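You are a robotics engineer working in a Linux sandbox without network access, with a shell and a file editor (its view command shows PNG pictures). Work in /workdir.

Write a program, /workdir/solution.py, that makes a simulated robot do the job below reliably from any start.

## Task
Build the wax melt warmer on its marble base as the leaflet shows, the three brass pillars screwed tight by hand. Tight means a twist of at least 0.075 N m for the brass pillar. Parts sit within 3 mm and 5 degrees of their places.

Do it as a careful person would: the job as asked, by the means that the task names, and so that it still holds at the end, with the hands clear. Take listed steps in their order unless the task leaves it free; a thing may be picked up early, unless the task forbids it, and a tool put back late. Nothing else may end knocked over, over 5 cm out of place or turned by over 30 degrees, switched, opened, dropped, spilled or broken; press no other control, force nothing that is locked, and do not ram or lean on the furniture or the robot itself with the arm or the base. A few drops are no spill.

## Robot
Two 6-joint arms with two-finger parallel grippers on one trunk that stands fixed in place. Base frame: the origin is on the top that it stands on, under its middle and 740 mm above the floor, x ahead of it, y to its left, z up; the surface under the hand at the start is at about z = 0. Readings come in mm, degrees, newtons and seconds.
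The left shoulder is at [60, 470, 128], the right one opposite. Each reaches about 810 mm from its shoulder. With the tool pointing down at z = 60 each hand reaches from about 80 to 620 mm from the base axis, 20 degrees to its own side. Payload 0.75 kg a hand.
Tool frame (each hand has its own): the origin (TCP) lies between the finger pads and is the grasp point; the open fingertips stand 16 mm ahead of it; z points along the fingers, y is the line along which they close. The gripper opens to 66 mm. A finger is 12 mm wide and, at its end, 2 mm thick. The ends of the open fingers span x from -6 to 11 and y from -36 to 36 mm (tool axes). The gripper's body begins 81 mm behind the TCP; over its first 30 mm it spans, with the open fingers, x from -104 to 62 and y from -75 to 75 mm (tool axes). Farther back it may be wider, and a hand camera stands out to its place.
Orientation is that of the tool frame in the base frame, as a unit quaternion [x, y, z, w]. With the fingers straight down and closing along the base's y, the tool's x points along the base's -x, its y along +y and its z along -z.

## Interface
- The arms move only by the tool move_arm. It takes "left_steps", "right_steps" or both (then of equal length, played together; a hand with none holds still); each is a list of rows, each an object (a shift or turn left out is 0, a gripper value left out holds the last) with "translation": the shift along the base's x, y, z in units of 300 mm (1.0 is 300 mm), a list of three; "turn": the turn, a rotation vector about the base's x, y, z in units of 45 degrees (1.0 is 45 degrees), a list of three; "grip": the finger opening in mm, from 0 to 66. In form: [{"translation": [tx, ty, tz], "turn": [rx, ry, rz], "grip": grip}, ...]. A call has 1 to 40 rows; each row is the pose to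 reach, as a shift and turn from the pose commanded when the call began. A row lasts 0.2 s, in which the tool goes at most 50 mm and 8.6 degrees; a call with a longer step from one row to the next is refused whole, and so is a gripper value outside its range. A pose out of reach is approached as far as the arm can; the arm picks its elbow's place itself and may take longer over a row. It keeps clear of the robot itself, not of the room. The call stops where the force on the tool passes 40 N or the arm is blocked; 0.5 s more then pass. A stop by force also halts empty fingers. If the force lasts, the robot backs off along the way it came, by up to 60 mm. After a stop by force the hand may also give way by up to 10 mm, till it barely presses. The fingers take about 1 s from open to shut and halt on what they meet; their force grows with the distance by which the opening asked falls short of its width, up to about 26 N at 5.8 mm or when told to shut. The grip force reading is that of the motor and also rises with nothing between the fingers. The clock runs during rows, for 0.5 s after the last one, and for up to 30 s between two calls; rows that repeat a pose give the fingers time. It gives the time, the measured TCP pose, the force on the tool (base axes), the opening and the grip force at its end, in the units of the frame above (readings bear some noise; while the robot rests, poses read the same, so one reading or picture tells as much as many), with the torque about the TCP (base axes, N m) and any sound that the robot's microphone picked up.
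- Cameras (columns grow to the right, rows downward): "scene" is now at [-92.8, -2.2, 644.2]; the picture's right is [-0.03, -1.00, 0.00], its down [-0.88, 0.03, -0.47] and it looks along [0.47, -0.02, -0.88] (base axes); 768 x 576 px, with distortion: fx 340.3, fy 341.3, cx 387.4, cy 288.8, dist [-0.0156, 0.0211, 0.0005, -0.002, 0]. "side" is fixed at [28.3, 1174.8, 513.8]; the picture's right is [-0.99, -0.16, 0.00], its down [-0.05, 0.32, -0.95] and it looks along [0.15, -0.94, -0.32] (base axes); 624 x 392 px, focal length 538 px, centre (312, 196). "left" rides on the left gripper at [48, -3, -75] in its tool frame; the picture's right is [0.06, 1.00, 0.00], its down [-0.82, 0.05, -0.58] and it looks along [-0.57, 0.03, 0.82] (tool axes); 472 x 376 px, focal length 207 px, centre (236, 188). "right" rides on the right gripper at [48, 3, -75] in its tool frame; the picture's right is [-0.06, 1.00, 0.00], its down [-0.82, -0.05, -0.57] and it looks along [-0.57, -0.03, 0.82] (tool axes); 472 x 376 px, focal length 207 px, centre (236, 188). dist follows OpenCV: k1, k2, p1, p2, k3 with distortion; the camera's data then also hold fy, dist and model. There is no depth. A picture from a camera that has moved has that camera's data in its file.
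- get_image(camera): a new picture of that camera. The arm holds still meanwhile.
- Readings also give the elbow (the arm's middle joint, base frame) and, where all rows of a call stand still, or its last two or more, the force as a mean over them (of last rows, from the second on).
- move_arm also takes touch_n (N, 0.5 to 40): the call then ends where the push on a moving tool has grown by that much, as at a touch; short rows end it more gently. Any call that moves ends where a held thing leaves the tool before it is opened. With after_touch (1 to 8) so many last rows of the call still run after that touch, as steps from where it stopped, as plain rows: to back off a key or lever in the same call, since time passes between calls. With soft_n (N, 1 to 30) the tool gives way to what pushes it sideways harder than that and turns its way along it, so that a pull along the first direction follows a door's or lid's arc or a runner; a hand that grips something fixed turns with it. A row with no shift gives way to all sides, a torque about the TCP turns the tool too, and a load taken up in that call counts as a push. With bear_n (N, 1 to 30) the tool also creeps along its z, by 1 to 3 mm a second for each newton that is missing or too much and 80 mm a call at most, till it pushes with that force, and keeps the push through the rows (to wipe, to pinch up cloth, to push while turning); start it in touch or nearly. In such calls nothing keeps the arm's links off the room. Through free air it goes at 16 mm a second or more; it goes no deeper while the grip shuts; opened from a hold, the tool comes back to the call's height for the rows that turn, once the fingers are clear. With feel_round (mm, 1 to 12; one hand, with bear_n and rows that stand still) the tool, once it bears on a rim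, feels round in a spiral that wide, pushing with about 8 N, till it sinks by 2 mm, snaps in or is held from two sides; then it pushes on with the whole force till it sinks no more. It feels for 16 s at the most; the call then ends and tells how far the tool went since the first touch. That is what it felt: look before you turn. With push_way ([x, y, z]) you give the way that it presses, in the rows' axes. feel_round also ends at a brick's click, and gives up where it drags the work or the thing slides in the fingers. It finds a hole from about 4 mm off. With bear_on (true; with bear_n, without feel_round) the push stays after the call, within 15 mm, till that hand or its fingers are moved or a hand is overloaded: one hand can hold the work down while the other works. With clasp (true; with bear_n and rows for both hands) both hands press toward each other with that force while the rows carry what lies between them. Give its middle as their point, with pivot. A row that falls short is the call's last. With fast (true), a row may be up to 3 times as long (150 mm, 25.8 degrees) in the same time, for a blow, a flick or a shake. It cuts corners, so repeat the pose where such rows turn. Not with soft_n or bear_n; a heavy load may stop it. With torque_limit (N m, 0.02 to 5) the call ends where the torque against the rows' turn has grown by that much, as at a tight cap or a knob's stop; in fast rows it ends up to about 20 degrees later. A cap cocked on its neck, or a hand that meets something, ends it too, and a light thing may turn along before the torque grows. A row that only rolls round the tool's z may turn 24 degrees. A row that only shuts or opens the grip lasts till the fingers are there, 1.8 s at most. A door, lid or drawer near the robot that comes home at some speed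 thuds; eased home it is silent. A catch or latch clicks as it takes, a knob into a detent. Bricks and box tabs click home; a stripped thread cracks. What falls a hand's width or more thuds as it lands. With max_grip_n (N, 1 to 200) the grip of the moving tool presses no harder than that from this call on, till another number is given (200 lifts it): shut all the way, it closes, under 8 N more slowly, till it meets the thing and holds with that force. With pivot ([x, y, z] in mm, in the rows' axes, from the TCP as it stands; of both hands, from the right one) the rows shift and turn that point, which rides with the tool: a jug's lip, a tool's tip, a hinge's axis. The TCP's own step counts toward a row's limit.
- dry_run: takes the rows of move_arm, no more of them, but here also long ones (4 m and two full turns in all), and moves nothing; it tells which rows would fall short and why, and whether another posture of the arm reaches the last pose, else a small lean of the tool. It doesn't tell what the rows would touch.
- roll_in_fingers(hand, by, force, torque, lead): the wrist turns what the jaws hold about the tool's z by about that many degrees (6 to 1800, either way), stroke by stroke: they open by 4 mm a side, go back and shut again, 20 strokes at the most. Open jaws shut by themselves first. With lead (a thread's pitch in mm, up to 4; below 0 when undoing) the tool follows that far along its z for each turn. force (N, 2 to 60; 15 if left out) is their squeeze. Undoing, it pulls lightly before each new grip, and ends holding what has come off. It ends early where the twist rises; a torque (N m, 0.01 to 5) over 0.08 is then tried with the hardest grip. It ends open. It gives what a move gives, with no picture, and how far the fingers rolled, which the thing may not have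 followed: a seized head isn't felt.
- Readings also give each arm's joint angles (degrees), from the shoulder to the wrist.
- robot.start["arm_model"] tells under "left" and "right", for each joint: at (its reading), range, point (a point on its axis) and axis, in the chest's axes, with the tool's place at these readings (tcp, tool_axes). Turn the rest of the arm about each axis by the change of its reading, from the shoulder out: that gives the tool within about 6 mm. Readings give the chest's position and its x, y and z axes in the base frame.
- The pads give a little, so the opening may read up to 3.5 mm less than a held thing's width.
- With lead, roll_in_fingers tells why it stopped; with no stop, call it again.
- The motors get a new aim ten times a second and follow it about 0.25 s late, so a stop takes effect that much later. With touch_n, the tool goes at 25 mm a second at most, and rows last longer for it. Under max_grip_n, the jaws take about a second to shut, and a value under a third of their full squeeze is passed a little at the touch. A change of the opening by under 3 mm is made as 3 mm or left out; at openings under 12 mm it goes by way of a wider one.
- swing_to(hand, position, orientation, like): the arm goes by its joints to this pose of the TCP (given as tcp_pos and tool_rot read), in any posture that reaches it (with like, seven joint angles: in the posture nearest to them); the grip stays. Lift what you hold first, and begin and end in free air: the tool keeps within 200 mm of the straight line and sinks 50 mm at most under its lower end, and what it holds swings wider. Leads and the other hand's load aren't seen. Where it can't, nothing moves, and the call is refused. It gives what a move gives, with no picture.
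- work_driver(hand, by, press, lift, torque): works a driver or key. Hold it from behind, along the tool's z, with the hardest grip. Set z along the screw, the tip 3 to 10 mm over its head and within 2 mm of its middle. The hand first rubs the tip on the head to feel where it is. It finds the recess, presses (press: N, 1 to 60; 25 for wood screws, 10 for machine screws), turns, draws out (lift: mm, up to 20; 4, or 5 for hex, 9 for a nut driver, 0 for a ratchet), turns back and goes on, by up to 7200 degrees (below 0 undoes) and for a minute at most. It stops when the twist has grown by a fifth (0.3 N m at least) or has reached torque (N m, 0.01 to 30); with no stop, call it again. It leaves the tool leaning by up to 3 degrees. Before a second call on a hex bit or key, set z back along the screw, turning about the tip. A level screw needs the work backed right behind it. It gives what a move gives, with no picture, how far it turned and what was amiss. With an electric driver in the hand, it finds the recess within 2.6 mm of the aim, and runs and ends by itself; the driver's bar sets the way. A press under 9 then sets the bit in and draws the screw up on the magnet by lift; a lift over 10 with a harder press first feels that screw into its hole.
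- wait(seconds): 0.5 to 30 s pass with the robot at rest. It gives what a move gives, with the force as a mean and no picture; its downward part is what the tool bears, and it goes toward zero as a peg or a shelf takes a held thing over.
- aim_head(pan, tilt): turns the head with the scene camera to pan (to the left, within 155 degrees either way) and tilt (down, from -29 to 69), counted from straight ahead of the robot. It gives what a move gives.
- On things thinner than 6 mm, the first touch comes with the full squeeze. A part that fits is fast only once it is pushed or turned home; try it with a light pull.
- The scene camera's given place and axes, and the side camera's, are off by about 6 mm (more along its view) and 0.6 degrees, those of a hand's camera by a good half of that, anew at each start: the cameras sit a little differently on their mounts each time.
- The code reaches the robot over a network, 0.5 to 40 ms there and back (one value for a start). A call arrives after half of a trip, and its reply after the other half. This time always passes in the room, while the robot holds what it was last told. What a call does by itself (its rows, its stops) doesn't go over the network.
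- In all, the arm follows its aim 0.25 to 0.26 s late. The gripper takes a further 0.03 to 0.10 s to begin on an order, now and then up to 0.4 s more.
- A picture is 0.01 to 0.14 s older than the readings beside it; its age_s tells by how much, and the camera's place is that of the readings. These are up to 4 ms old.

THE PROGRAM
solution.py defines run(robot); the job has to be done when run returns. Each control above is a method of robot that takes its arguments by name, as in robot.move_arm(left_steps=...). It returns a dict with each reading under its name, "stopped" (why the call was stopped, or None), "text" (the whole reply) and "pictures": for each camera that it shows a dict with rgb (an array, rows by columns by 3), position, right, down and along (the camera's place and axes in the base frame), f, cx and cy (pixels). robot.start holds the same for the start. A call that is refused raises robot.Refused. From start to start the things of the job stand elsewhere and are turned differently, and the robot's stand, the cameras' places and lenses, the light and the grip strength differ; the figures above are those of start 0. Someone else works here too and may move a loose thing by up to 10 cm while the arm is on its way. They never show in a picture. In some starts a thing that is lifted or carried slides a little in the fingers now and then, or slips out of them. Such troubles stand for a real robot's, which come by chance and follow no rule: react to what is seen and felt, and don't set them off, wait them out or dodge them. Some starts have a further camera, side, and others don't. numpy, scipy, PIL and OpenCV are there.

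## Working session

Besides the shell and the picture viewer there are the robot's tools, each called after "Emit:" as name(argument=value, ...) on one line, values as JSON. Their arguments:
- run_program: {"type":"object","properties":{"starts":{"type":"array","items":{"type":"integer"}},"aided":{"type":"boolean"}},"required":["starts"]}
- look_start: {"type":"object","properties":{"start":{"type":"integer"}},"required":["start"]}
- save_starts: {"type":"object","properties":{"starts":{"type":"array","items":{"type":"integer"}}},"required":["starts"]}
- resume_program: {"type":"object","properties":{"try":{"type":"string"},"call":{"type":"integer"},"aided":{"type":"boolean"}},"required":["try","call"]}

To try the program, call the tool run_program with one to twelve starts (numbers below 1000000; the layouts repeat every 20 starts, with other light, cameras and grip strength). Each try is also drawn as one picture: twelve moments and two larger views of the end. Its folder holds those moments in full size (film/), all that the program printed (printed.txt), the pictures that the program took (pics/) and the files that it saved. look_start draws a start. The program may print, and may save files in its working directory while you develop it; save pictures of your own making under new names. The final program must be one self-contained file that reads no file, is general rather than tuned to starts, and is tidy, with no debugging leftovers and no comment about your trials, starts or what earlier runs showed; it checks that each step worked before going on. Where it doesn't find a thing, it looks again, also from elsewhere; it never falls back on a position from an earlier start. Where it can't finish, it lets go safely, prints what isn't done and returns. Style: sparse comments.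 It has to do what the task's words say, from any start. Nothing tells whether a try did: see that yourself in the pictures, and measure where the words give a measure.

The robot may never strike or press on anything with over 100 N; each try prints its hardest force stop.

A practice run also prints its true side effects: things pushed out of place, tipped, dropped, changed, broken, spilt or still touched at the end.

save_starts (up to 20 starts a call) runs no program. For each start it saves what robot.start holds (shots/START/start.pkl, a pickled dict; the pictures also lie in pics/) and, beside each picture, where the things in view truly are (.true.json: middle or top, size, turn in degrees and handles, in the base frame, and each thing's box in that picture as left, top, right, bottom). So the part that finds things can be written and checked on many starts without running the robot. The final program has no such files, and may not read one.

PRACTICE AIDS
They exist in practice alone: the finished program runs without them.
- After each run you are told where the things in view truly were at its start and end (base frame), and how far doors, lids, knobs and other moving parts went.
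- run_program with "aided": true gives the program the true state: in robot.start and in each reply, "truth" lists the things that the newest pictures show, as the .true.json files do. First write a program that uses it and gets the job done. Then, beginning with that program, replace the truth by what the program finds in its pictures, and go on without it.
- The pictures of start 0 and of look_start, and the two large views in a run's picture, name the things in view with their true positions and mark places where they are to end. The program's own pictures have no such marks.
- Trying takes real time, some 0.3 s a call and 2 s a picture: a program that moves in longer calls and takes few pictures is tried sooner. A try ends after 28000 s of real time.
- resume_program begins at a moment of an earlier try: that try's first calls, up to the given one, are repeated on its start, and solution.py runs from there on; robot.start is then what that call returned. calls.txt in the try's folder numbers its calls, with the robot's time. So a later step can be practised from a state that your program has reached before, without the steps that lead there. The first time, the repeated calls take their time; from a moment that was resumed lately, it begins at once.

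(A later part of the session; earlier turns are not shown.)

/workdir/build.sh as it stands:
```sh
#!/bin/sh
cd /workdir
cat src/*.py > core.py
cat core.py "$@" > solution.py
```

Emit:
run_program(starts=[91,92,93,94,95,96,97,98,99,100,101,102])

```text
start 91: the program ran to its end; ended at 989 s after 455 calls; force stops 0; side effects: none; picture: runs/052_start91/film.png
truly, at the start (base frame, mm): marble warmer base middle [405.0, 27.0, 15.0], turned -79.0 degrees; teal tealight holder middle [582.0, 390.0, 13.0], turned -112.0 degrees; red night light middle [119.0, 302.0, 11.0], turned -25.0 degrees; amber pane middle [259.0, 212.0, 48.0], turned -98.0 degrees; amber pane middle [309.0, 206.0, 48.0], turned -98.0 degrees; amber pane middle [358.0, 199.0, 48.0], turned -98.0 degrees; black top plate middle [206.0, -134.0, 9.0], turned -112.0 degrees; white melt dish middle [446.0, -256.0, 11.0], turned 169.0 degrees; purple wax melt middle [486.0, 247.0, 10.0], turned 17.0 degrees; brass pillar middle [366.0, -141.0, 59.0], turned -90.0 degrees; brass pillar middle [416.0, -141.0, 59.0], turned -90.0 degrees; brass pillar middle [466.0, -141.0, 59.0], turned -90.0 degrees; pillar block middle [416.0, -141.0, 11.0], turned -90.0 degrees; pane stand middle [309.0, 206.0, 12.0], turned -98.0 degrees; medium mould tube middle [373.0, -380.0, 40.0], turned -90.0 degrees; wide mould tube middle [278.0, -380.0, 31.0], turned -90.0 degrees
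truly, at the end (base frame, mm): marble warmer base middle [407.0, 28.0, 15.0], turned -78.0 degrees; teal tealight holder middle [407.0, 28.0, 31.0], turned -145.0 degrees; red night light middle [407.0, 27.0, 48.0], turned -25.0 degrees; amber pane middle [433.0, -1.0, 56.0], turned -138.0 degrees; amber pane middle [419.0, 65.0, 56.0], turned -18.0 degrees; amber pane middle [370.0, 20.0, 56.0], turned -78.0 degrees; black top plate middle [407.0, 27.0, 122.0], turned -78.0 degrees; white melt dish middle [407.0, 27.0, 135.0], turned -165.0 degrees; purple wax melt middle [407.0, 27.0, 145.0], turned -1.0 degrees; brass pillar middle [461.0, 40.0, 71.0], turned -77.0 degrees; brass pillar middle [369.0, 70.0, 71.0], turned -77.0 degrees; brass pillar middle [389.0, -25.0, 71.0], turned -77.0 degrees; wide mould tube middle [278.0, -380.0, 31.0], turned -90.0 degrees; yellow mould foot middle [278.0, -470.0, 10.0], turned -90.0 degrees; medium mould tube middle [373.0, -380.0, 40.0], turned -90.0 degrees; red mould foot middle [373.0, -470.0, 10.0], turned -90.0 degrees
  TROUBLE t93 c33 f25 the teal holder has moved 66.0 [574.2 376.8  68.8]
  TROUBLE t132 c52 f41 the night light is not where it was 56.8 [127.  294.7  59.1]
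  FOUND night light [214.9 338.9   0. ] False
  TROUBLE t703 c333 f140 the amber pane needs another grasp 65.5 [421.2  30.  131.7]
  TROUBLE t983 c454 f212 None 38.9 [411.9  22.8 197.1]
hol lig pil pil pil pil pan 0.66 0.32 pan 0.67 0.31 pan 0.65 0.31 pan 0.67 0.32 pla dis mel [1277, 1088, 1087]

start 92: the program ran to its end; ended at 840 s after 430 calls; force stops 0; side effects: none; picture: runs/052_start92/film.png
truly, at the start (base frame, mm): marble warmer base middle [379.0, 67.0, 15.0], turned -83.0 degrees; teal tealight holder middle [147.0, 64.0, 13.0], turned 41.0 degrees; red night light middle [416.0, 330.0, 11.0], turned -72.0 degrees; amber pane middle [268.0, 230.0, 48.0], turned -94.0 degrees; amber pane middle [318.0, 227.0, 48.0], turned -94.0 degrees; amber pane middle [368.0, 224.0, 48.0], turned -94.0 degrees; black top plate middle [242.0, -212.0, 9.0], turned 176.0 degrees; white melt dish middle [445.0, -171.0, 11.0], turned 11.0 degrees; purple wax melt middle [484.0, 430.0, 10.0], turned 105.0 degrees; brass pillar middle [377.0, -89.0, 59.0], turned -79.0 degrees; brass pillar middle [426.0, -79.0, 59.0], turned -79.0 degrees; brass pillar middle [475.0, -69.0, 59.0], turned -79.0 degrees; pillar block middle [426.0, -79.0, 11.0], turned -79.0 degrees; pane stand middle [318.0, 227.0, 12.0], turned -94.0 degrees; medium mould tube middle [373.0, -330.0, 40.0], turned -90.0 degrees; wide mould tube middle [278.0, -330.0, 31.0], turned -90.0 degrees
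truly, at the end (base frame, mm): marble warmer base middle [375.0, 72.0, 15.0], turned -83.0 degrees; teal tealight holder middle [376.0, 72.0, 31.0], turned 107.0 degrees; amber pane middle [398.0, 40.0, 56.0], turned 37.0 degrees; amber pane middle [337.0, 67.0, 56.0], turned -83.0 degrees; amber pane middle [391.0, 108.0, 56.0], turned -23.0 degrees; black top plate middle [375.0, 71.0, 122.0], turned -83.0 degrees; white melt dish middle [375.0, 71.0, 135.0], turned 35.0 degrees; purple wax melt middle [375.0, 70.0, 145.0], turned 50.0 degrees; brass pillar middle [431.0, 79.0, 71.0], turned -66.0 degrees; brass pillar middle [342.0, 117.0, 71.0], turned -67.0 degrees; brass pillar middle [353.0, 20.0, 71.0], turned -68.0 degrees; yellow mould foot middle [278.0, -420.0, 10.0], turned -90.0 degrees; red mould foot middle [373.0, -420.0, 10.0], turned -90.0 degrees; wide mould tube middle [278.0, -330.0, 31.0], turned -90.0 degrees; medium mould tube middle [373.0, -330.0, 40.0], turned -90.0 degrees; blue mould foot middle [468.0, -420.0, 10.0], turned -90.0 degrees
  TROUBLE t834 c429 f190 None 38.4 [378.9  64.5 193.6]
hol lig pil pil pil pan 0.63 0.29 pan 0.64 0.34 pan 0.59 0.31 pla dis dis mel [1105, 1105, 1105]

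start 93: the program ran to its end; ended at 769 s after 402 calls; force stops 0; side effects: none; picture: runs/052_start93/film.png
truly, at the start (base frame, mm): marble warmer base middle [318.0, -36.0, 15.0], turned 175.0 degrees; teal tealight holder middle [410.0, 225.0, 13.0], turned 19.0 degrees; red night light middle [198.0, 166.0, 11.0], turned -6.0 degrees; amber pane middle [274.0, 114.0, 48.0], turned -92.0 degrees; amber pane middle [324.0, 112.0, 48.0], turned -92.0 degrees; amber pane middle [374.0, 110.0, 48.0], turned -92.0 degrees; black top plate middle [140.0, -228.0, 9.0], turned -141.0 degrees; white melt dish middle [397.0, -288.0, 11.0], turned 26.0 degrees; purple wax melt middle [436.0, 290.0, 10.0], turned 106.0 degrees; brass pillar middle [327.0, -194.0, 59.0], turned -79.0 degrees; brass pillar middle [376.0, -185.0, 59.0], turned -79.0 degrees; brass pillar middle [425.0, -175.0, 59.0], turned -79.0 degrees; pane stand middle [324.0, 112.0, 12.0], turned -92.0 degrees; slim mould tube middle [418.0, -430.0, 50.0], turned -90.0 degrees; medium mould tube middle [323.0, -430.0, 40.0], turned -90.0 degrees; warmer leaflet middle [599.0, -6.0, 133.0], turned -90.0 degrees
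truly, at the end (base frame, mm): marble warmer base middle [315.0, -49.0, 15.0], turned 169.0 degrees; teal tealight holder middle [315.0, -50.0, 31.0], turned -7.0 degrees; red night light middle [315.0, -50.0, 48.0], turned -17.0 degrees; amber pane middle [345.0, -74.0, 56.0], turned -131.0 degrees; amber pane middle [280.0, -62.0, 56.0], turned -71.0 degrees; amber pane middle [322.0, -11.0, 56.0], turned -11.0 degrees; black top plate middle [315.0, -49.0, 122.0], turned 169.0 degrees; white melt dish middle [316.0, -50.0, 135.0], turned 61.0 degrees; purple wax melt middle [316.0, -50.0, 145.0], turned 65.0 degrees; brass pillar middle [368.0, -31.0, 71.0], turned -71.0 degrees; brass pillar middle [304.0, -104.0, 71.0], turned -71.0 degrees; brass pillar middle [273.0, -12.0, 71.0], turned -71.0 degrees; medium mould tube middle [323.0, -430.0, 40.0], turned -90.0 degrees; wide mould tube middle [228.0, -430.0, 31.0], turned -90.0 degrees; slim mould tube middle [418.0, -430.0, 50.0], turned -90.0 degrees; red mould foot middle [323.0, -520.0, 10.0], turned -90.0 degrees
  SLID t671 c349 f142 top plate [ 0.6  0.2  5.4 -0.1  1.5 -0.8]
  TROUBLE t763 c401 f177 None 38.8 [315.3 -44.8 194.7]
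hol lig pil pil pil pan 0.64 0.33 pan 0.61 0.28 pan 0.59 0.33 pla dis mel [1104, 1111, 1103]

start 94: the program ran to its end; ended at 839 s after 426 calls; force stops 0; side effects: none; picture: runs/052_start94/film.png
truly, at the start (base frame, mm): marble warmer base middle [318.0, -20.0, 15.0], turned -90.0 degrees; teal tealight holder middle [187.0, 15.0, 13.0], turned 93.0 degrees; red night light middle [119.0, 196.0, 11.0], turned -10.0 degrees; amber pane middle [284.0, 151.0, 48.0], turned -108.0 degrees; amber pane middle [331.0, 136.0, 48.0], turned -108.0 degrees; amber pane middle [379.0, 120.0, 48.0], turned -108.0 degrees; black top plate middle [274.0, -282.0, 9.0], turned -172.0 degrees; white melt dish middle [437.0, -1.0, 11.0], turned 6.0 degrees; purple wax melt middle [319.0, 360.0, 10.0], turned 11.0 degrees; brass pillar middle [171.0, -161.0, 59.0], turned -86.0 degrees; brass pillar middle [221.0, -157.0, 59.0], turned -86.0 degrees; brass pillar middle [271.0, -154.0, 59.0], turned -86.0 degrees; pane stand middle [331.0, 136.0, 12.0], turned -108.0 degrees; slim mould tube middle [418.0, -430.0, 50.0], turned -90.0 degrees; medium mould tube middle [323.0, -430.0, 40.0], turned -90.0 degrees; pillar block middle [221.0, -157.0, 11.0], turned -86.0 degrees
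truly, at the end (base frame, mm): marble warmer base middle [311.0, -32.0, 15.0], turned -90.0 degrees; teal tealight holder middle [311.0, -32.0, 31.0], turned 76.0 degrees; red night light middle [311.0, -31.0, 48.0], turned 48.0 degrees; amber pane middle [330.0, -66.0, 56.0], turned -150.0 degrees; amber pane middle [331.0, 1.0, 56.0], turned -30.0 degrees; amber pane middle [272.0, -33.0, 56.0], turned -90.0 degrees; black top plate middle [311.0, -31.0, 122.0], turned 150.0 degrees; white melt dish middle [311.0, -31.0, 135.0], turned 52.0 degrees; purple wax melt middle [310.0, -30.0, 145.0], turned -20.0 degrees; brass pillar middle [283.0, 16.0, 71.0], turned -59.0 degrees; brass pillar middle [367.0, -32.0, 71.0], turned -106.0 degrees; brass pillar middle [283.0, -81.0, 71.0], turned -88.0 degrees; medium mould tube middle [323.0, -430.0, 40.0], turned -90.0 degrees; wide mould tube middle [228.0, -430.0, 31.0], turned -90.0 degrees; slim mould tube middle [418.0, -430.0, 50.0], turned -90.0 degrees; red mould foot middle [323.0, -520.0, 10.0], turned -90.0 degrees
  TROUBLE t534 c294 f117 the amber pane needs another grasp 66.0 [324.8 -32.6 129. ]
  SLID t775 c390 f165 melt dish [-2.1 -0.3  2.8 -0.2  0.1  0.2]
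  TROUBLE t833 c425 f198 None 38.8 [314.4 -33.8 195.1]
hol lig pil pil pil pan 0.69 0.34 pan 0.63 0.31 pan 0.62 0.34 pan 0.67 0.34 pla dis mel mel [1101, 1136, 1104]

start 95: the program ran to its end; ended at 768 s after 408 calls; force stops 0; side effects: none; picture: runs/052_start95/film.png
truly, at the start (base frame, mm): marble warmer base middle [361.0, -73.0, 15.0], turned -83.0 degrees; teal tealight holder middle [426.0, 228.0, 13.0], turned -151.0 degrees; red night light middle [485.0, -81.0, 11.0], turned 5.0 degrees; amber pane middle [246.0, 135.0, 48.0], turned -111.0 degrees; amber pane middle [293.0, 117.0, 48.0], turned -111.0 degrees; amber pane middle [340.0, 99.0, 48.0], turned -111.0 degrees; black top plate middle [157.0, -317.0, 9.0], turned -56.0 degrees; white melt dish middle [319.0, -343.0, 11.0], turned 88.0 degrees; purple wax melt middle [504.0, 280.0, 10.0], turned 171.0 degrees; brass pillar middle [384.0, -214.0, 59.0], turned -90.0 degrees; brass pillar middle [434.0, -214.0, 59.0], turned -90.0 degrees; brass pillar middle [484.0, -214.0, 59.0], turned -90.0 degrees; pane stand middle [293.0, 117.0, 12.0], turned -111.0 degrees; pillar block middle [434.0, -214.0, 11.0], turned -90.0 degrees; wide mould tube middle [278.0, -480.0, 31.0], turned -90.0 degrees; medium mould tube middle [373.0, -480.0, 40.0], turned -90.0 degrees
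truly, at the end (base frame, mm): marble warmer base middle [357.0, -80.0, 15.0], turned -84.0 degrees; teal tealight holder middle [357.0, -80.0, 31.0], turned 171.0 degrees; red night light middle [358.0, -79.0, 48.0], turned 10.0 degrees; amber pane middle [318.0, -84.0, 56.0], turned -84.0 degrees; amber pane middle [380.0, -112.0, 56.0], turned -144.0 degrees; amber pane middle [373.0, -45.0, 56.0], turned -24.0 degrees; black top plate middle [357.0, -80.0, 122.0], turned -84.0 degrees; white melt dish middle [358.0, -80.0, 135.0], turned 109.0 degrees; purple wax melt middle [358.0, -80.0, 145.0], turned 146.0 degrees; brass pillar middle [334.0, -131.0, 71.0], turned -84.0 degrees; brass pillar middle [324.0, -34.0, 71.0], turned -54.0 degrees; brass pillar middle [413.0, -74.0, 71.0], turned -70.0 degrees; wide mould tube middle [278.0, -480.0, 31.0], turned -90.0 degrees; medium mould tube middle [373.0, -480.0, 40.0], turned -90.0 degrees; yellow mould foot middle [278.0, -570.0, 10.0], turned -90.0 degrees; slim mould tube middle [468.0, -480.0, 50.0], turned -90.0 degrees
  SLID t114 c44 f33 teal holder [-1.7 -0.6  4.1 -0.1  0.1  0. ]
  SLID t480 c277 f115 amber pane [ 1.2  0.  -4.7 -0.   2.5 -0. ]
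  SLID t506 c289 f118 amber pane [ 4.9 -0.   6.6  0.  -0.5  0. ]
  SLID t595 c321 f133 amber pane [ 2.3  0.   6.6 -0.  -0.   0. ]
  TROUBLE t761 c407 f192 None 38.9 [354.9 -74.9 197. ]
hol lig pil pil pil pil pan pan pan 0.64 0.33 pan 0.64 0.37 pan 0.62 0.36 pla dis mel mel [1100, 1091, 1126]

start 96: the program ran to its end; ended at 768 s after 401 calls; force stops 0; side effects: none; picture: runs/052_start96/film.png
truly, at the start (base frame, mm): marble warmer base middle [382.0, 97.0, 15.0], turned 1.0 degrees; teal tealight holder middle [190.0, 392.0, 13.0], turned -64.0 degrees; red night light middle [512.0, 457.0, 11.0], turned -161.0 degrees; amber pane middle [368.0, 270.0, 48.0], turned -89.0 degrees; amber pane middle [418.0, 271.0, 48.0], turned -89.0 degrees; amber pane middle [468.0, 271.0, 48.0], turned -89.0 degrees; black top plate middle [200.0, -184.0, 9.0], turned -7.0 degrees; white melt dish middle [434.0, -125.0, 11.0], turned -73.0 degrees; purple wax melt middle [458.0, 372.0, 10.0], turned 146.0 degrees; brass pillar middle [236.0, -62.0, 59.0], turned -86.0 degrees; brass pillar middle [286.0, -59.0, 59.0], turned -86.0 degrees; brass pillar middle [335.0, -55.0, 59.0], turned -86.0 degrees; pillar block middle [286.0, -59.0, 11.0], turned -86.0 degrees; pane stand middle [418.0, 271.0, 12.0], turned -89.0 degrees; wide mould tube middle [278.0, -330.0, 31.0], turned -90.0 degrees; medium mould tube middle [373.0, -330.0, 40.0], turned -90.0 degrees
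truly, at the end (base frame, mm): marble warmer base middle [381.0, 111.0, 15.0], turned 3.0 degrees; teal tealight holder middle [381.0, 111.0, 31.0], turned -62.0 degrees; red night light middle [381.0, 111.0, 48.0], turned 157.0 degrees; amber pane middle [346.0, 129.0, 56.0], turned -117.0 degrees; amber pane middle [383.0, 72.0, 56.0], turned 3.0 degrees; amber pane middle [415.0, 133.0, 56.0], turned -57.0 degrees; black top plate middle [381.0, 111.0, 122.0], turned 3.0 degrees; white melt dish middle [381.0, 110.0, 135.0], turned -38.0 degrees; purple wax melt middle [382.0, 110.0, 145.0], turned 118.0 degrees; brass pillar middle [431.0, 85.0, 71.0], turned -87.0 degrees; brass pillar middle [334.0, 81.0, 71.0], turned -102.0 degrees; brass pillar middle [378.0, 167.0, 71.0], turned -73.0 degrees; yellow mould foot middle [278.0, -420.0, 10.0], turned -90.0 degrees; red mould foot middle [373.0, -420.0, 10.0], turned -90.0 degrees; wide mould tube middle [278.0, -330.0, 31.0], turned -90.0 degrees; medium mould tube middle [373.0, -330.0, 40.0], turned -90.0 degrees
  TROUBLE t95 c33 f25 the teal holder is not where it was 65.9 [194.3 390.8  69.5]
  FOUND teal holder [184.5 327.2   0. ] False
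  TROUBLE t763 c400 f185 None 38.9 [388.2 103.5 194.6]
hol lig pil pil pil pan 0.62 0.38 pan 0.67 0.35 pan 0.66 0.34 pla dis mel [1081, 1091, 1096]

start 97: the program ran to its end; ended at 787 s after 400 calls; force stops 0; side effects: none; picture: runs/052_start97/film.png
truly, at the start (base frame, mm): marble warmer base middle [303.0, 45.0, 15.0], turned -83.0 degrees; teal tealight holder middle [467.0, 370.0, 13.0], turned 2.0 degrees; red night light middle [303.0, 358.0, 11.0], turned -118.0 degrees; amber pane middle [243.0, 197.0, 48.0], turned -62.0 degrees; amber pane middle [287.0, 220.0, 48.0], turned -62.0 degrees; amber pane middle [332.0, 244.0, 48.0], turned -62.0 degrees; black top plate middle [259.0, -245.0, 9.0], turned -75.0 degrees; white melt dish middle [400.0, -176.0, 11.0], turned 108.0 degrees; purple wax melt middle [413.0, 162.0, 10.0], turned -101.0 degrees; brass pillar middle [235.0, -93.0, 59.0], turned -83.0 degrees; brass pillar middle [285.0, -87.0, 59.0], turned -83.0 degrees; brass pillar middle [335.0, -80.0, 59.0], turned -83.0 degrees; pillar block middle [285.0, -87.0, 11.0], turned -83.0 degrees; pane stand middle [287.0, 220.0, 12.0], turned -62.0 degrees; medium mould tube middle [323.0, -380.0, 40.0], turned -90.0 degrees; slim mould tube middle [418.0, -380.0, 50.0], turned -90.0 degrees
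truly, at the end (base frame, mm): marble warmer base middle [300.0, 41.0, 15.0], turned -82.0 degrees; teal tealight holder middle [300.0, 41.0, 31.0], turned -31.0 degrees; red night light middle [301.0, 40.0, 48.0], turned -150.0 degrees; amber pane middle [323.0, 10.0, 56.0], turned -142.0 degrees; amber pane middle [315.0, 77.0, 56.0], turned -22.0 degrees; amber pane middle [261.0, 35.0, 56.0], turned -82.0 degrees; black top plate middle [300.0, 41.0, 122.0], turned -82.0 degrees; white melt dish middle [300.0, 40.0, 135.0], turned 129.0 degrees; purple wax melt middle [300.0, 40.0, 145.0], turned -123.0 degrees; brass pillar middle [355.0, 49.0, 71.0], turned -82.0 degrees; brass pillar middle [265.0, 85.0, 71.0], turned -81.0 degrees; brass pillar middle [279.0, -11.0, 71.0], turned -81.0 degrees; medium mould tube middle [323.0, -380.0, 40.0], turned -90.0 degrees; red mould foot middle [323.0, -470.0, 10.0], turned -90.0 degrees; yellow mould foot middle [228.0, -470.0, 10.0], turned -90.0 degrees; wide mould tube middle [228.0, -380.0, 31.0], turned -90.0 degrees
  TROUBLE t93 c33 f25 the teal holder has moved 65.9 [473.9 372.1  68.4]
  SLID t631 c329 f135 amber pane [ 2.7  0.  -2.4  0.  -0.   0. ]
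  SLID t693 c352 f150 top plate [-0.1  0.   0.7  0.8 -0.1  2.9]
  TROUBLE t781 c399 f186 None 39.2 [307.5  40.4 195.3]
hol lig pil pil pil pan 0.59 0.30 pan 0.60 0.32 pan 0.63 0.33 pla dis mel [1093, 1084, 1101]

start 98: the program ran to its end; ended at 969 s after 467 calls; force stops 0; side effects: none; picture: runs/052_start98/film.png
truly, at the start (base frame, mm): marble warmer base middle [416.0, 25.0, 15.0], turned -102.0 degrees; teal tealight holder middle [342.0, 354.0, 13.0], turned -73.0 degrees; red night light middle [258.0, -27.0, 11.0], turned 57.0 degrees; amber pane middle [278.0, 228.0, 48.0], turned -112.0 degrees; amber pane middle [324.0, 209.0, 48.0], turned -112.0 degrees; amber pane middle [370.0, 190.0, 48.0], turned -112.0 degrees; black top plate middle [265.0, -228.0, 9.0], turned -59.0 degrees; white melt dish middle [615.0, -260.0, 11.0], turned -28.0 degrees; purple wax melt middle [493.0, 316.0, 10.0], turned -108.0 degrees; brass pillar middle [318.0, -98.0, 59.0], turned -90.0 degrees; brass pillar middle [368.0, -98.0, 59.0], turned -90.0 degrees; brass pillar middle [418.0, -98.0, 59.0], turned -90.0 degrees; pane stand middle [324.0, 209.0, 12.0], turned -112.0 degrees; pillar block middle [368.0, -98.0, 11.0], turned -90.0 degrees; medium mould tube middle [373.0, -380.0, 40.0], turned -90.0 degrees; wide mould tube middle [278.0, -380.0, 31.0], turned -90.0 degrees
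truly, at the end (base frame, mm): marble warmer base middle [410.0, 30.0, 15.0], turned -98.0 degrees; teal tealight holder middle [410.0, 29.0, 31.0], turned -96.0 degrees; red night light middle [410.0, 29.0, 48.0], turned 80.0 degrees; amber pane middle [425.0, -6.0, 56.0], turned -158.0 degrees; amber pane middle [371.0, 34.0, 56.0], turned -97.0 degrees; amber pane middle [434.0, 60.0, 56.0], turned -38.0 degrees; black top plate middle [409.0, 29.0, 122.0], turned -98.0 degrees; white melt dish middle [410.0, 28.0, 135.0], turned 8.0 degrees; purple wax melt middle [409.0, 28.0, 145.0], turned -148.0 degrees; brass pillar middle [465.0, 22.0, 71.0], turned -64.0 degrees; brass pillar middle [388.0, 81.0, 71.0], turned -81.0 degrees; brass pillar middle [375.0, -15.0, 71.0], turned -88.0 degrees; yellow mould foot middle [278.0, -470.0, 10.0], turned -90.0 degrees; wide mould tube middle [278.0, -380.0, 31.0], turned -90.0 degrees; medium mould tube middle [373.0, -380.0, 40.0], turned -90.0 degrees; red mould foot middle [373.0, -470.0, 10.0], turned -90.0 degrees
  TROUBLE t664 c334 f129 the amber pane needs another grasp 66.1 [421.4  29.5 135. ]
  TROUBLE t833 c397 f160 the top plate has moved 66.1 [ 265.3 -230.6   57. ]
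  SLID t909 c434 f182 melt dish [-1.3 -0.2  4.2  0.1  0.2 -0.1]
  TROUBLE t964 c466 f207 None 38.7 [411.2  25.1 196.6]
hol lig pil pil pil pan 0.64 0.34 pan 0.66 0.36 pan 0.64 0.34 pan 0.64 0.32 pla dis mel [1088, 1115, 1114]

start 99: the program ran to its end; ended at 790 s after 398 calls; force stops 0; side effects: none; picture: runs/052_start99/film.png
truly, at the start (base frame, mm): marble warmer base middle [344.0, 85.0, 15.0], turned -101.0 degrees; teal tealight holder middle [124.0, 233.0, 13.0], turned -59.0 degrees; red night light middle [205.0, 34.0, 11.0], turned 138.0 degrees; amber pane middle [306.0, 230.0, 48.0], turned -87.0 degrees; amber pane middle [356.0, 232.0, 48.0], turned -87.0 degrees; amber pane middle [406.0, 235.0, 48.0], turned -87.0 degrees; black top plate middle [287.0, -199.0, 9.0], turned -12.0 degrees; white melt dish middle [527.0, -234.0, 11.0], turned -177.0 degrees; purple wax melt middle [383.0, 452.0, 10.0], turned 161.0 degrees; brass pillar middle [270.0, -59.0, 59.0], turned -87.0 degrees; brass pillar middle [320.0, -56.0, 59.0], turned -87.0 degrees; brass pillar middle [369.0, -53.0, 59.0], turned -87.0 degrees; pane stand middle [356.0, 232.0, 12.0], turned -87.0 degrees; pillar block middle [320.0, -56.0, 11.0], turned -87.0 degrees; warmer leaflet middle [578.0, 119.0, 133.0], turned -87.0 degrees; medium mould tube middle [323.0, -330.0, 40.0], turned -90.0 degrees
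truly, at the end (base frame, mm): marble warmer base middle [346.0, 98.0, 15.0], turned -106.0 degrees; teal tealight holder middle [346.0, 98.0, 31.0], turned -46.0 degrees; red night light middle [346.0, 99.0, 48.0], turned 152.0 degrees; amber pane middle [356.0, 61.0, 56.0], turned 14.0 degrees; amber pane middle [308.0, 109.0, 56.0], turned -106.0 degrees; amber pane middle [374.0, 126.0, 56.0], turned -46.0 degrees; black top plate middle [346.0, 99.0, 122.0], turned 134.0 degrees; white melt dish middle [346.0, 99.0, 135.0], turned -143.0 degrees; purple wax melt middle [346.0, 99.0, 145.0], turned 100.0 degrees; brass pillar middle [332.0, 153.0, 71.0], turned -90.0 degrees; brass pillar middle [400.0, 83.0, 71.0], turned -90.0 degrees; brass pillar middle [305.0, 59.0, 71.0], turned -75.0 degrees; red mould foot middle [323.0, -420.0, 10.0], turned -90.0 degrees; yellow mould foot middle [228.0, -420.0, 10.0], turned -90.0 degrees; medium mould tube middle [323.0, -330.0, 40.0], turned -90.0 degrees; wide mould tube middle [228.0, -330.0, 31.0], turned -90.0 degrees
  SLID t303 c155 f81 brass pillar [ 2.8 -0.2 -2.   0.1  2.8 -0. ]
  TROUBLE t785 c397 f186 None 38.9 [344.8  98.4 195.1]
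hol lig pil pil pil pil pan 0.64 0.31 pan 0.58 0.43 pan 0.58 0.33 pla dis mel [1109, 1121, 1108]

start 100: the program ran to its end; ended at 827 s after 418 calls; force stops 0; side effects: none; picture: runs/052_start100/film.png
truly, at the start (base frame, mm): marble warmer base middle [308.0, -23.0, 15.0], turned -100.0 degrees; teal tealight holder middle [176.0, 288.0, 13.0], turned 151.0 degrees; red night light middle [179.0, -16.0, 11.0], turned -87.0 degrees; amber pane middle [302.0, 141.0, 48.0], turned -72.0 degrees; amber pane middle [350.0, 157.0, 48.0], turned -72.0 degrees; amber pane middle [397.0, 173.0, 48.0], turned -72.0 degrees; black top plate middle [121.0, -243.0, 9.0], turned -70.0 degrees; white melt dish middle [482.0, -301.0, 11.0], turned -11.0 degrees; purple wax melt middle [301.0, 278.0, 10.0], turned 155.0 degrees; brass pillar middle [286.0, -165.0, 59.0], turned -84.0 degrees; brass pillar middle [336.0, -159.0, 59.0], turned -84.0 degrees; brass pillar middle [386.0, -154.0, 59.0], turned -84.0 degrees; pane stand middle [350.0, 157.0, 12.0], turned -72.0 degrees; warmer leaflet middle [578.0, 63.0, 133.0], turned -94.0 degrees; pillar block middle [336.0, -159.0, 11.0], turned -84.0 degrees; medium mould tube middle [323.0, -430.0, 40.0], turned -90.0 degrees
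truly, at the end (base frame, mm): marble warmer base middle [290.0, -32.0, 15.0], turned -108.0 degrees; teal tealight holder middle [289.0, -31.0, 31.0], turned 133.0 degrees; red night light middle [289.0, -31.0, 48.0], turned -105.0 degrees; amber pane middle [297.0, -70.0, 56.0], turned -168.0 degrees; amber pane middle [253.0, -20.0, 56.0], turned -108.0 degrees; amber pane middle [319.0, -6.0, 56.0], turned -48.0 degrees; black top plate middle [290.0, -31.0, 122.0], turned 12.0 degrees; white melt dish middle [290.0, -32.0, 135.0], turned 32.0 degrees; purple wax melt middle [289.0, -31.0, 145.0], turned 136.0 degrees; brass pillar middle [278.0, 23.0, 71.0], turned -79.0 degrees; brass pillar middle [248.0, -69.0, 71.0], turned -91.0 degrees; brass pillar middle [343.0, -49.0, 71.0], turned -63.0 degrees; medium mould tube middle [323.0, -430.0, 40.0], turned -90.0 degrees; wide mould tube middle [228.0, -430.0, 31.0], turned -90.0 degrees; slim mould tube middle [418.0, -430.0, 50.0], turned -90.0 degrees; red mould foot middle [323.0, -520.0, 10.0], turned -90.0 degrees
  TROUBLE t541 c299 f118 the amber pane needs another grasp 65.6 [306.5 -35.3 132. ]
  SLID t619 c327 f129 amber pane [ 2.2  0.   2.2 -0.  -0.5 -0. ]
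  TROUBLE t820 c417 f187 None 38.9 [294.3 -31.7 195.9]
hol lig pil pil pil pan 0.59 0.35 pan 0.60 0.29 pan 0.58 0.34 pan 0.63 0.31 pla dis mel [1106, 1111, 1133]

start 101: the program ran to its end; ended at 791 s after 415 calls; force stops 0; side effects: none; picture: runs/052_start101/film.png
truly, at the start (base frame, mm): marble warmer base middle [342.0, 120.0, 15.0], turned -88.0 degrees; teal tealight holder middle [336.0, 390.0, 13.0], turned -98.0 degrees; red night light middle [228.0, 211.0, 11.0], turned 175.0 degrees; amber pane middle [306.0, 280.0, 48.0], turned -95.0 degrees; amber pane middle [356.0, 275.0, 48.0], turned -95.0 degrees; amber pane middle [406.0, 271.0, 48.0], turned -95.0 degrees; black top plate middle [402.0, -145.0, 9.0], turned 56.0 degrees; white melt dish middle [484.0, 114.0, 11.0], turned 124.0 degrees; purple wax melt middle [489.0, 210.0, 10.0], turned -167.0 degrees; brass pillar middle [376.0, 8.0, 59.0], turned -98.0 degrees; brass pillar middle [425.0, 1.0, 59.0], turned -98.0 degrees; brass pillar middle [475.0, -6.0, 59.0], turned -98.0 degrees; pane stand middle [356.0, 275.0, 12.0], turned -95.0 degrees; pillar block middle [425.0, 1.0, 11.0], turned -98.0 degrees; medium mould tube middle [373.0, -280.0, 40.0], turned -90.0 degrees; wide mould tube middle [278.0, -280.0, 31.0], turned -90.0 degrees
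truly, at the end (base frame, mm): marble warmer base middle [342.0, 131.0, 15.0], turned -86.0 degrees; teal tealight holder middle [342.0, 130.0, 31.0], turned -80.0 degrees; red night light middle [343.0, 130.0, 48.0], turned 149.0 degrees; amber pane middle [364.0, 98.0, 56.0], turned 34.0 degrees; amber pane middle [303.0, 128.0, 56.0], turned -86.0 degrees; amber pane middle [359.0, 167.0, 56.0], turned -26.0 degrees; black top plate middle [342.0, 131.0, 122.0], turned 154.0 degrees; white melt dish middle [342.0, 131.0, 135.0], turned 99.0 degrees; purple wax melt middle [342.0, 131.0, 145.0], turned 167.0 degrees; brass pillar middle [317.0, 80.0, 71.0], turned -102.0 degrees; brass pillar middle [398.0, 134.0, 71.0], turned -134.0 degrees; brass pillar middle [311.0, 177.0, 71.0], turned -102.0 degrees; yellow mould foot middle [278.0, -370.0, 10.0], turned -90.0 degrees; red mould foot middle [373.0, -370.0, 10.0], turned -90.0 degrees; wide mould tube middle [278.0, -280.0, 31.0], turned -90.0 degrees; medium mould tube middle [373.0, -280.0, 40.0], turned -90.0 degrees
  SLID t521 c296 f113 amber pane [ 1.9  0.   3.3 -0.  -0.  -0. ]
  TROUBLE t655 c349 f141 the top plate has moved 66.0 [ 397.2 -143.3   55.1]
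  TROUBLE t786 c414 f186 None 38.7 [337.5 128.2 196.1]
hol lig pil pil pil pan 0.63 0.30 pan 0.69 0.34 pan 0.58 0.30 pla dis mel [1111, 1133, 1116]

start 102: the program ran to its end; ended at 786 s after 409 calls; force stops 0; side effects: none; picture: runs/052_start102/film.png
truly, at the start (base frame, mm): marble warmer base middle [360.0, -58.0, 15.0], turned -178.0 degrees; teal tealight holder middle [195.0, 305.0, 13.0], turned -130.0 degrees; red night light middle [417.0, 195.0, 11.0], turned -94.0 degrees; amber pane middle [235.0, 109.0, 48.0], turned -101.0 degrees; amber pane middle [284.0, 99.0, 48.0], turned -101.0 degrees; amber pane middle [333.0, 90.0, 48.0], turned -101.0 degrees; black top plate middle [291.0, -355.0, 9.0], turned -83.0 degrees; white melt dish middle [459.0, -275.0, 11.0], turned 163.0 degrees; purple wax melt middle [467.0, 287.0, 10.0], turned 132.0 degrees; brass pillar middle [284.0, -172.0, 59.0], turned -96.0 degrees; brass pillar middle [333.0, -177.0, 59.0], turned -96.0 degrees; brass pillar middle [383.0, -182.0, 59.0], turned -96.0 degrees; slim mould tube middle [468.0, -480.0, 50.0], turned -90.0 degrees; pane stand middle [284.0, 99.0, 12.0], turned -101.0 degrees; medium mould tube middle [373.0, -480.0, 40.0], turned -90.0 degrees; wide mould tube middle [278.0, -480.0, 31.0], turned -90.0 degrees
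truly, at the end (base frame, mm): marble warmer base middle [353.0, -70.0, 15.0], turned 178.0 degrees; teal tealight holder middle [352.0, -70.0, 31.0], turned -147.0 degrees; red night light middle [353.0, -69.0, 48.0], turned -126.0 degrees; amber pane middle [319.0, -87.0, 56.0], turned -62.0 degrees; amber pane middle [386.0, -91.0, 56.0], turned -123.0 degrees; amber pane middle [355.0, -32.0, 56.0], turned -2.0 degrees; black top plate middle [353.0, -70.0, 122.0], turned -62.0 degrees; white melt dish middle [352.0, -71.0, 135.0], turned -168.0 degrees; purple wax melt middle [353.0, -70.0, 145.0], turned 100.0 degrees; brass pillar middle [402.0, -44.0, 71.0], turned -79.0 degrees; brass pillar middle [350.0, -126.0, 71.0], turned -92.0 degrees; brass pillar middle [305.0, -40.0, 71.0], turned -77.0 degrees; wide mould tube middle [278.0, -480.0, 31.0], turned -90.0 degrees; medium mould tube middle [373.0, -480.0, 40.0], turned -90.0 degrees; yellow mould foot middle [278.0, -570.0, 10.0], turned -90.0 degrees; slim mould tube middle [468.0, -480.0, 50.0], turned -90.0 degrees
  SLID t564 c309 f123 amber pane [ 0.1  0.  -5.2 -0.   0.5  0. ]
  SLID t567 c311 f124 amber pane [-0.2  0.   4.2  0.  -2.5 -0. ]
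  TROUBLE t741 c385 f169 the wax melt has moved 50.9 [473.9 301.2  62. ]
  TROUBLE t779 c408 f186 None 38.7 [355.1 -63.4 189.8]
hol lig pil pil pil pan 0.56 0.32 pan 0.62 0.31 pan 0.56 0.32 pla dis mel [1085, 1112, 1098]
```

```bash
cd /workdir && grep -h "seated.*night" runs/051_start84/log.txt runs/052_start92/log.txt; ls runs/052_start92/film | tr '\n' ' '; python3 - <<'E'
import cv2,glob,numpy as np
rows=[]
for r in ('051_start84','052_start92'):
    fs=sorted(glob.glob('runs/%s/film/*'%r))
    rows.append(np.hstack([cv2.resize(cv2.imread(f),(560,420)) for f in (fs[7],fs[-2],fs[-1])]))
cv2.imwrite('v/a.png',np.vstack(rows))
E
./build.sh /dev/null; wc -l solution.py; grep -n "open(\|pickle\|import \|print(\|truth\|start [0-9]\|TODO" solution.py; grep -n "#" solution.py | cut -c1-150; python3 lint.py
```

```text
      fit49 seated sight night light 1.00 62 [-0.7  0.2  2.3 -1.8 -1.4 -0. ]
 seated True night light 1.00 [-0.7  0.2  2.3 -1.8 -1.4 -0. ]
      fit49 seated sight night light 1.00 63 [-0.4 -0.  -0.4  0.6  0.8  0. ]
 seated True night light 1.00 [-0.4 -0.  -0.4  0.6  0.8  0. ]
00_0s.png 01_49s.png 02_85s.png 03_121s.png 04_168s.png 05_213s.png 06_295s.png 07_372s.png 08_514s.png 09_702s.png 10_754s.png 11_840s.png 1650 solution.py
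1:import copy
2:import itertools
3:from contextlib import suppress
4:from operator import itemgetter
6:import cv2
7:import numpy as np
8:from scipy.ndimage import map_coordinates
9:from scipy.optimize import least_squares
10:from scipy.spatial import ConvexHull
11:from scipy.spatial.transform import Rotation
1649:        print("Stopped: %s. Not done: %s." % (reason, "; ".join(name for name, _ in steps)))
13:# Lengths are in mm, angles in degrees, poses are 4x4 matrices in the robot's base frame.
112:# ---- Vision: outlines of known shapes are fitted to colour edges ----
114:# Weights of red, green and blue (each over the brightness) and of the log brightness.
330:# ---- The things, each with its origin in the middle of its underside ----
370:# The round things as they show from any side, for when they have fallen.
413:        self.slide = 14 if model is PILLAR else 0  # extra room under it, should it slide down in the fingers
455:# ---- Arms ----
671:# ---- The table as the head camera sees it ----
805:# ---- The job ----
869:        below_top = uv[:, 1, 1, 2, 0, 1] > uv[:, 2, 0, 0, 0, 1]  # else the top corner hides the bottom one
904:    # -- Looking --
932:        self.border = leaflet[1, 3] - 440  # the next job's things stand to the right of this
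1026:                if again or abs(slide) > 8:  # before the first fit, a pitch looks like a short slide
1088:            T[0, 3] -= max(0, apply(T, UP * -110)[0] + 145 - self.wall)  # room for the hand to turn
1109:    # -- Moving about --
1187:    # -- Choosing an arm and a grasp --
1214:                        awkward += max(0, 20 - abs(wrap(direction - 60, 120)))  # no pin hole would be in sight
1231:    # -- Taking and setting down --
1270:        if thing.model is PANE:  # the flat pads square it
1398:    # -- Picking up what has fallen --
1488:    # -- Screwing --
1555:            if pillar.turned < 900 and early < 4:  # too soon to be the seat
1567:    # -- The steps --
undefined a in top
undefined z in top
undefined r in top
undefined x in top
undefined step in top
undefined d in top
undefined y in top
undefined slot in top
unused local T in jacobian
unused local at in lathe
unused local unit in lathe
unused local ys in box
unused local zs in box
unused local T in solids
unused local views in best_match
unused local model in best_match
unused local blur in best_match
unused local count in best_match
unused local T in best_match
unused local heights in grid
unused local T in search
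unused local i in genexpr
unused local z in genexpr
unused local angle in sector
unused local section in sector
unused local opening in fingers
unused local opening in hand_balls
unused local speed in move
unused local base in misses
unused local own in misses
unused local spot in find_tubes
unused local point in attitudes
unused local count in attitudes
unused local blur in refined
unused local spins in refined
unused local shifts in refined
unused local T in refined
unused local seat in turns
unused local parent in vacant
unused local skip in groups
unused local radius in sight
unused local depth in slotted
unused local outward in slotted
unused local aside in slotted
unused local self in balls
unused local self in lifted
unused local self in effort
unused local room in effort
unused local balls in effort
unused local self in entry
unused local step in free_spots
unused local eye in examine
unused local point in righting
unused local spots in righting
unused local model in fill
unused local step in fill
stored never loaded set()
self loads never stored set()
max line 120
```

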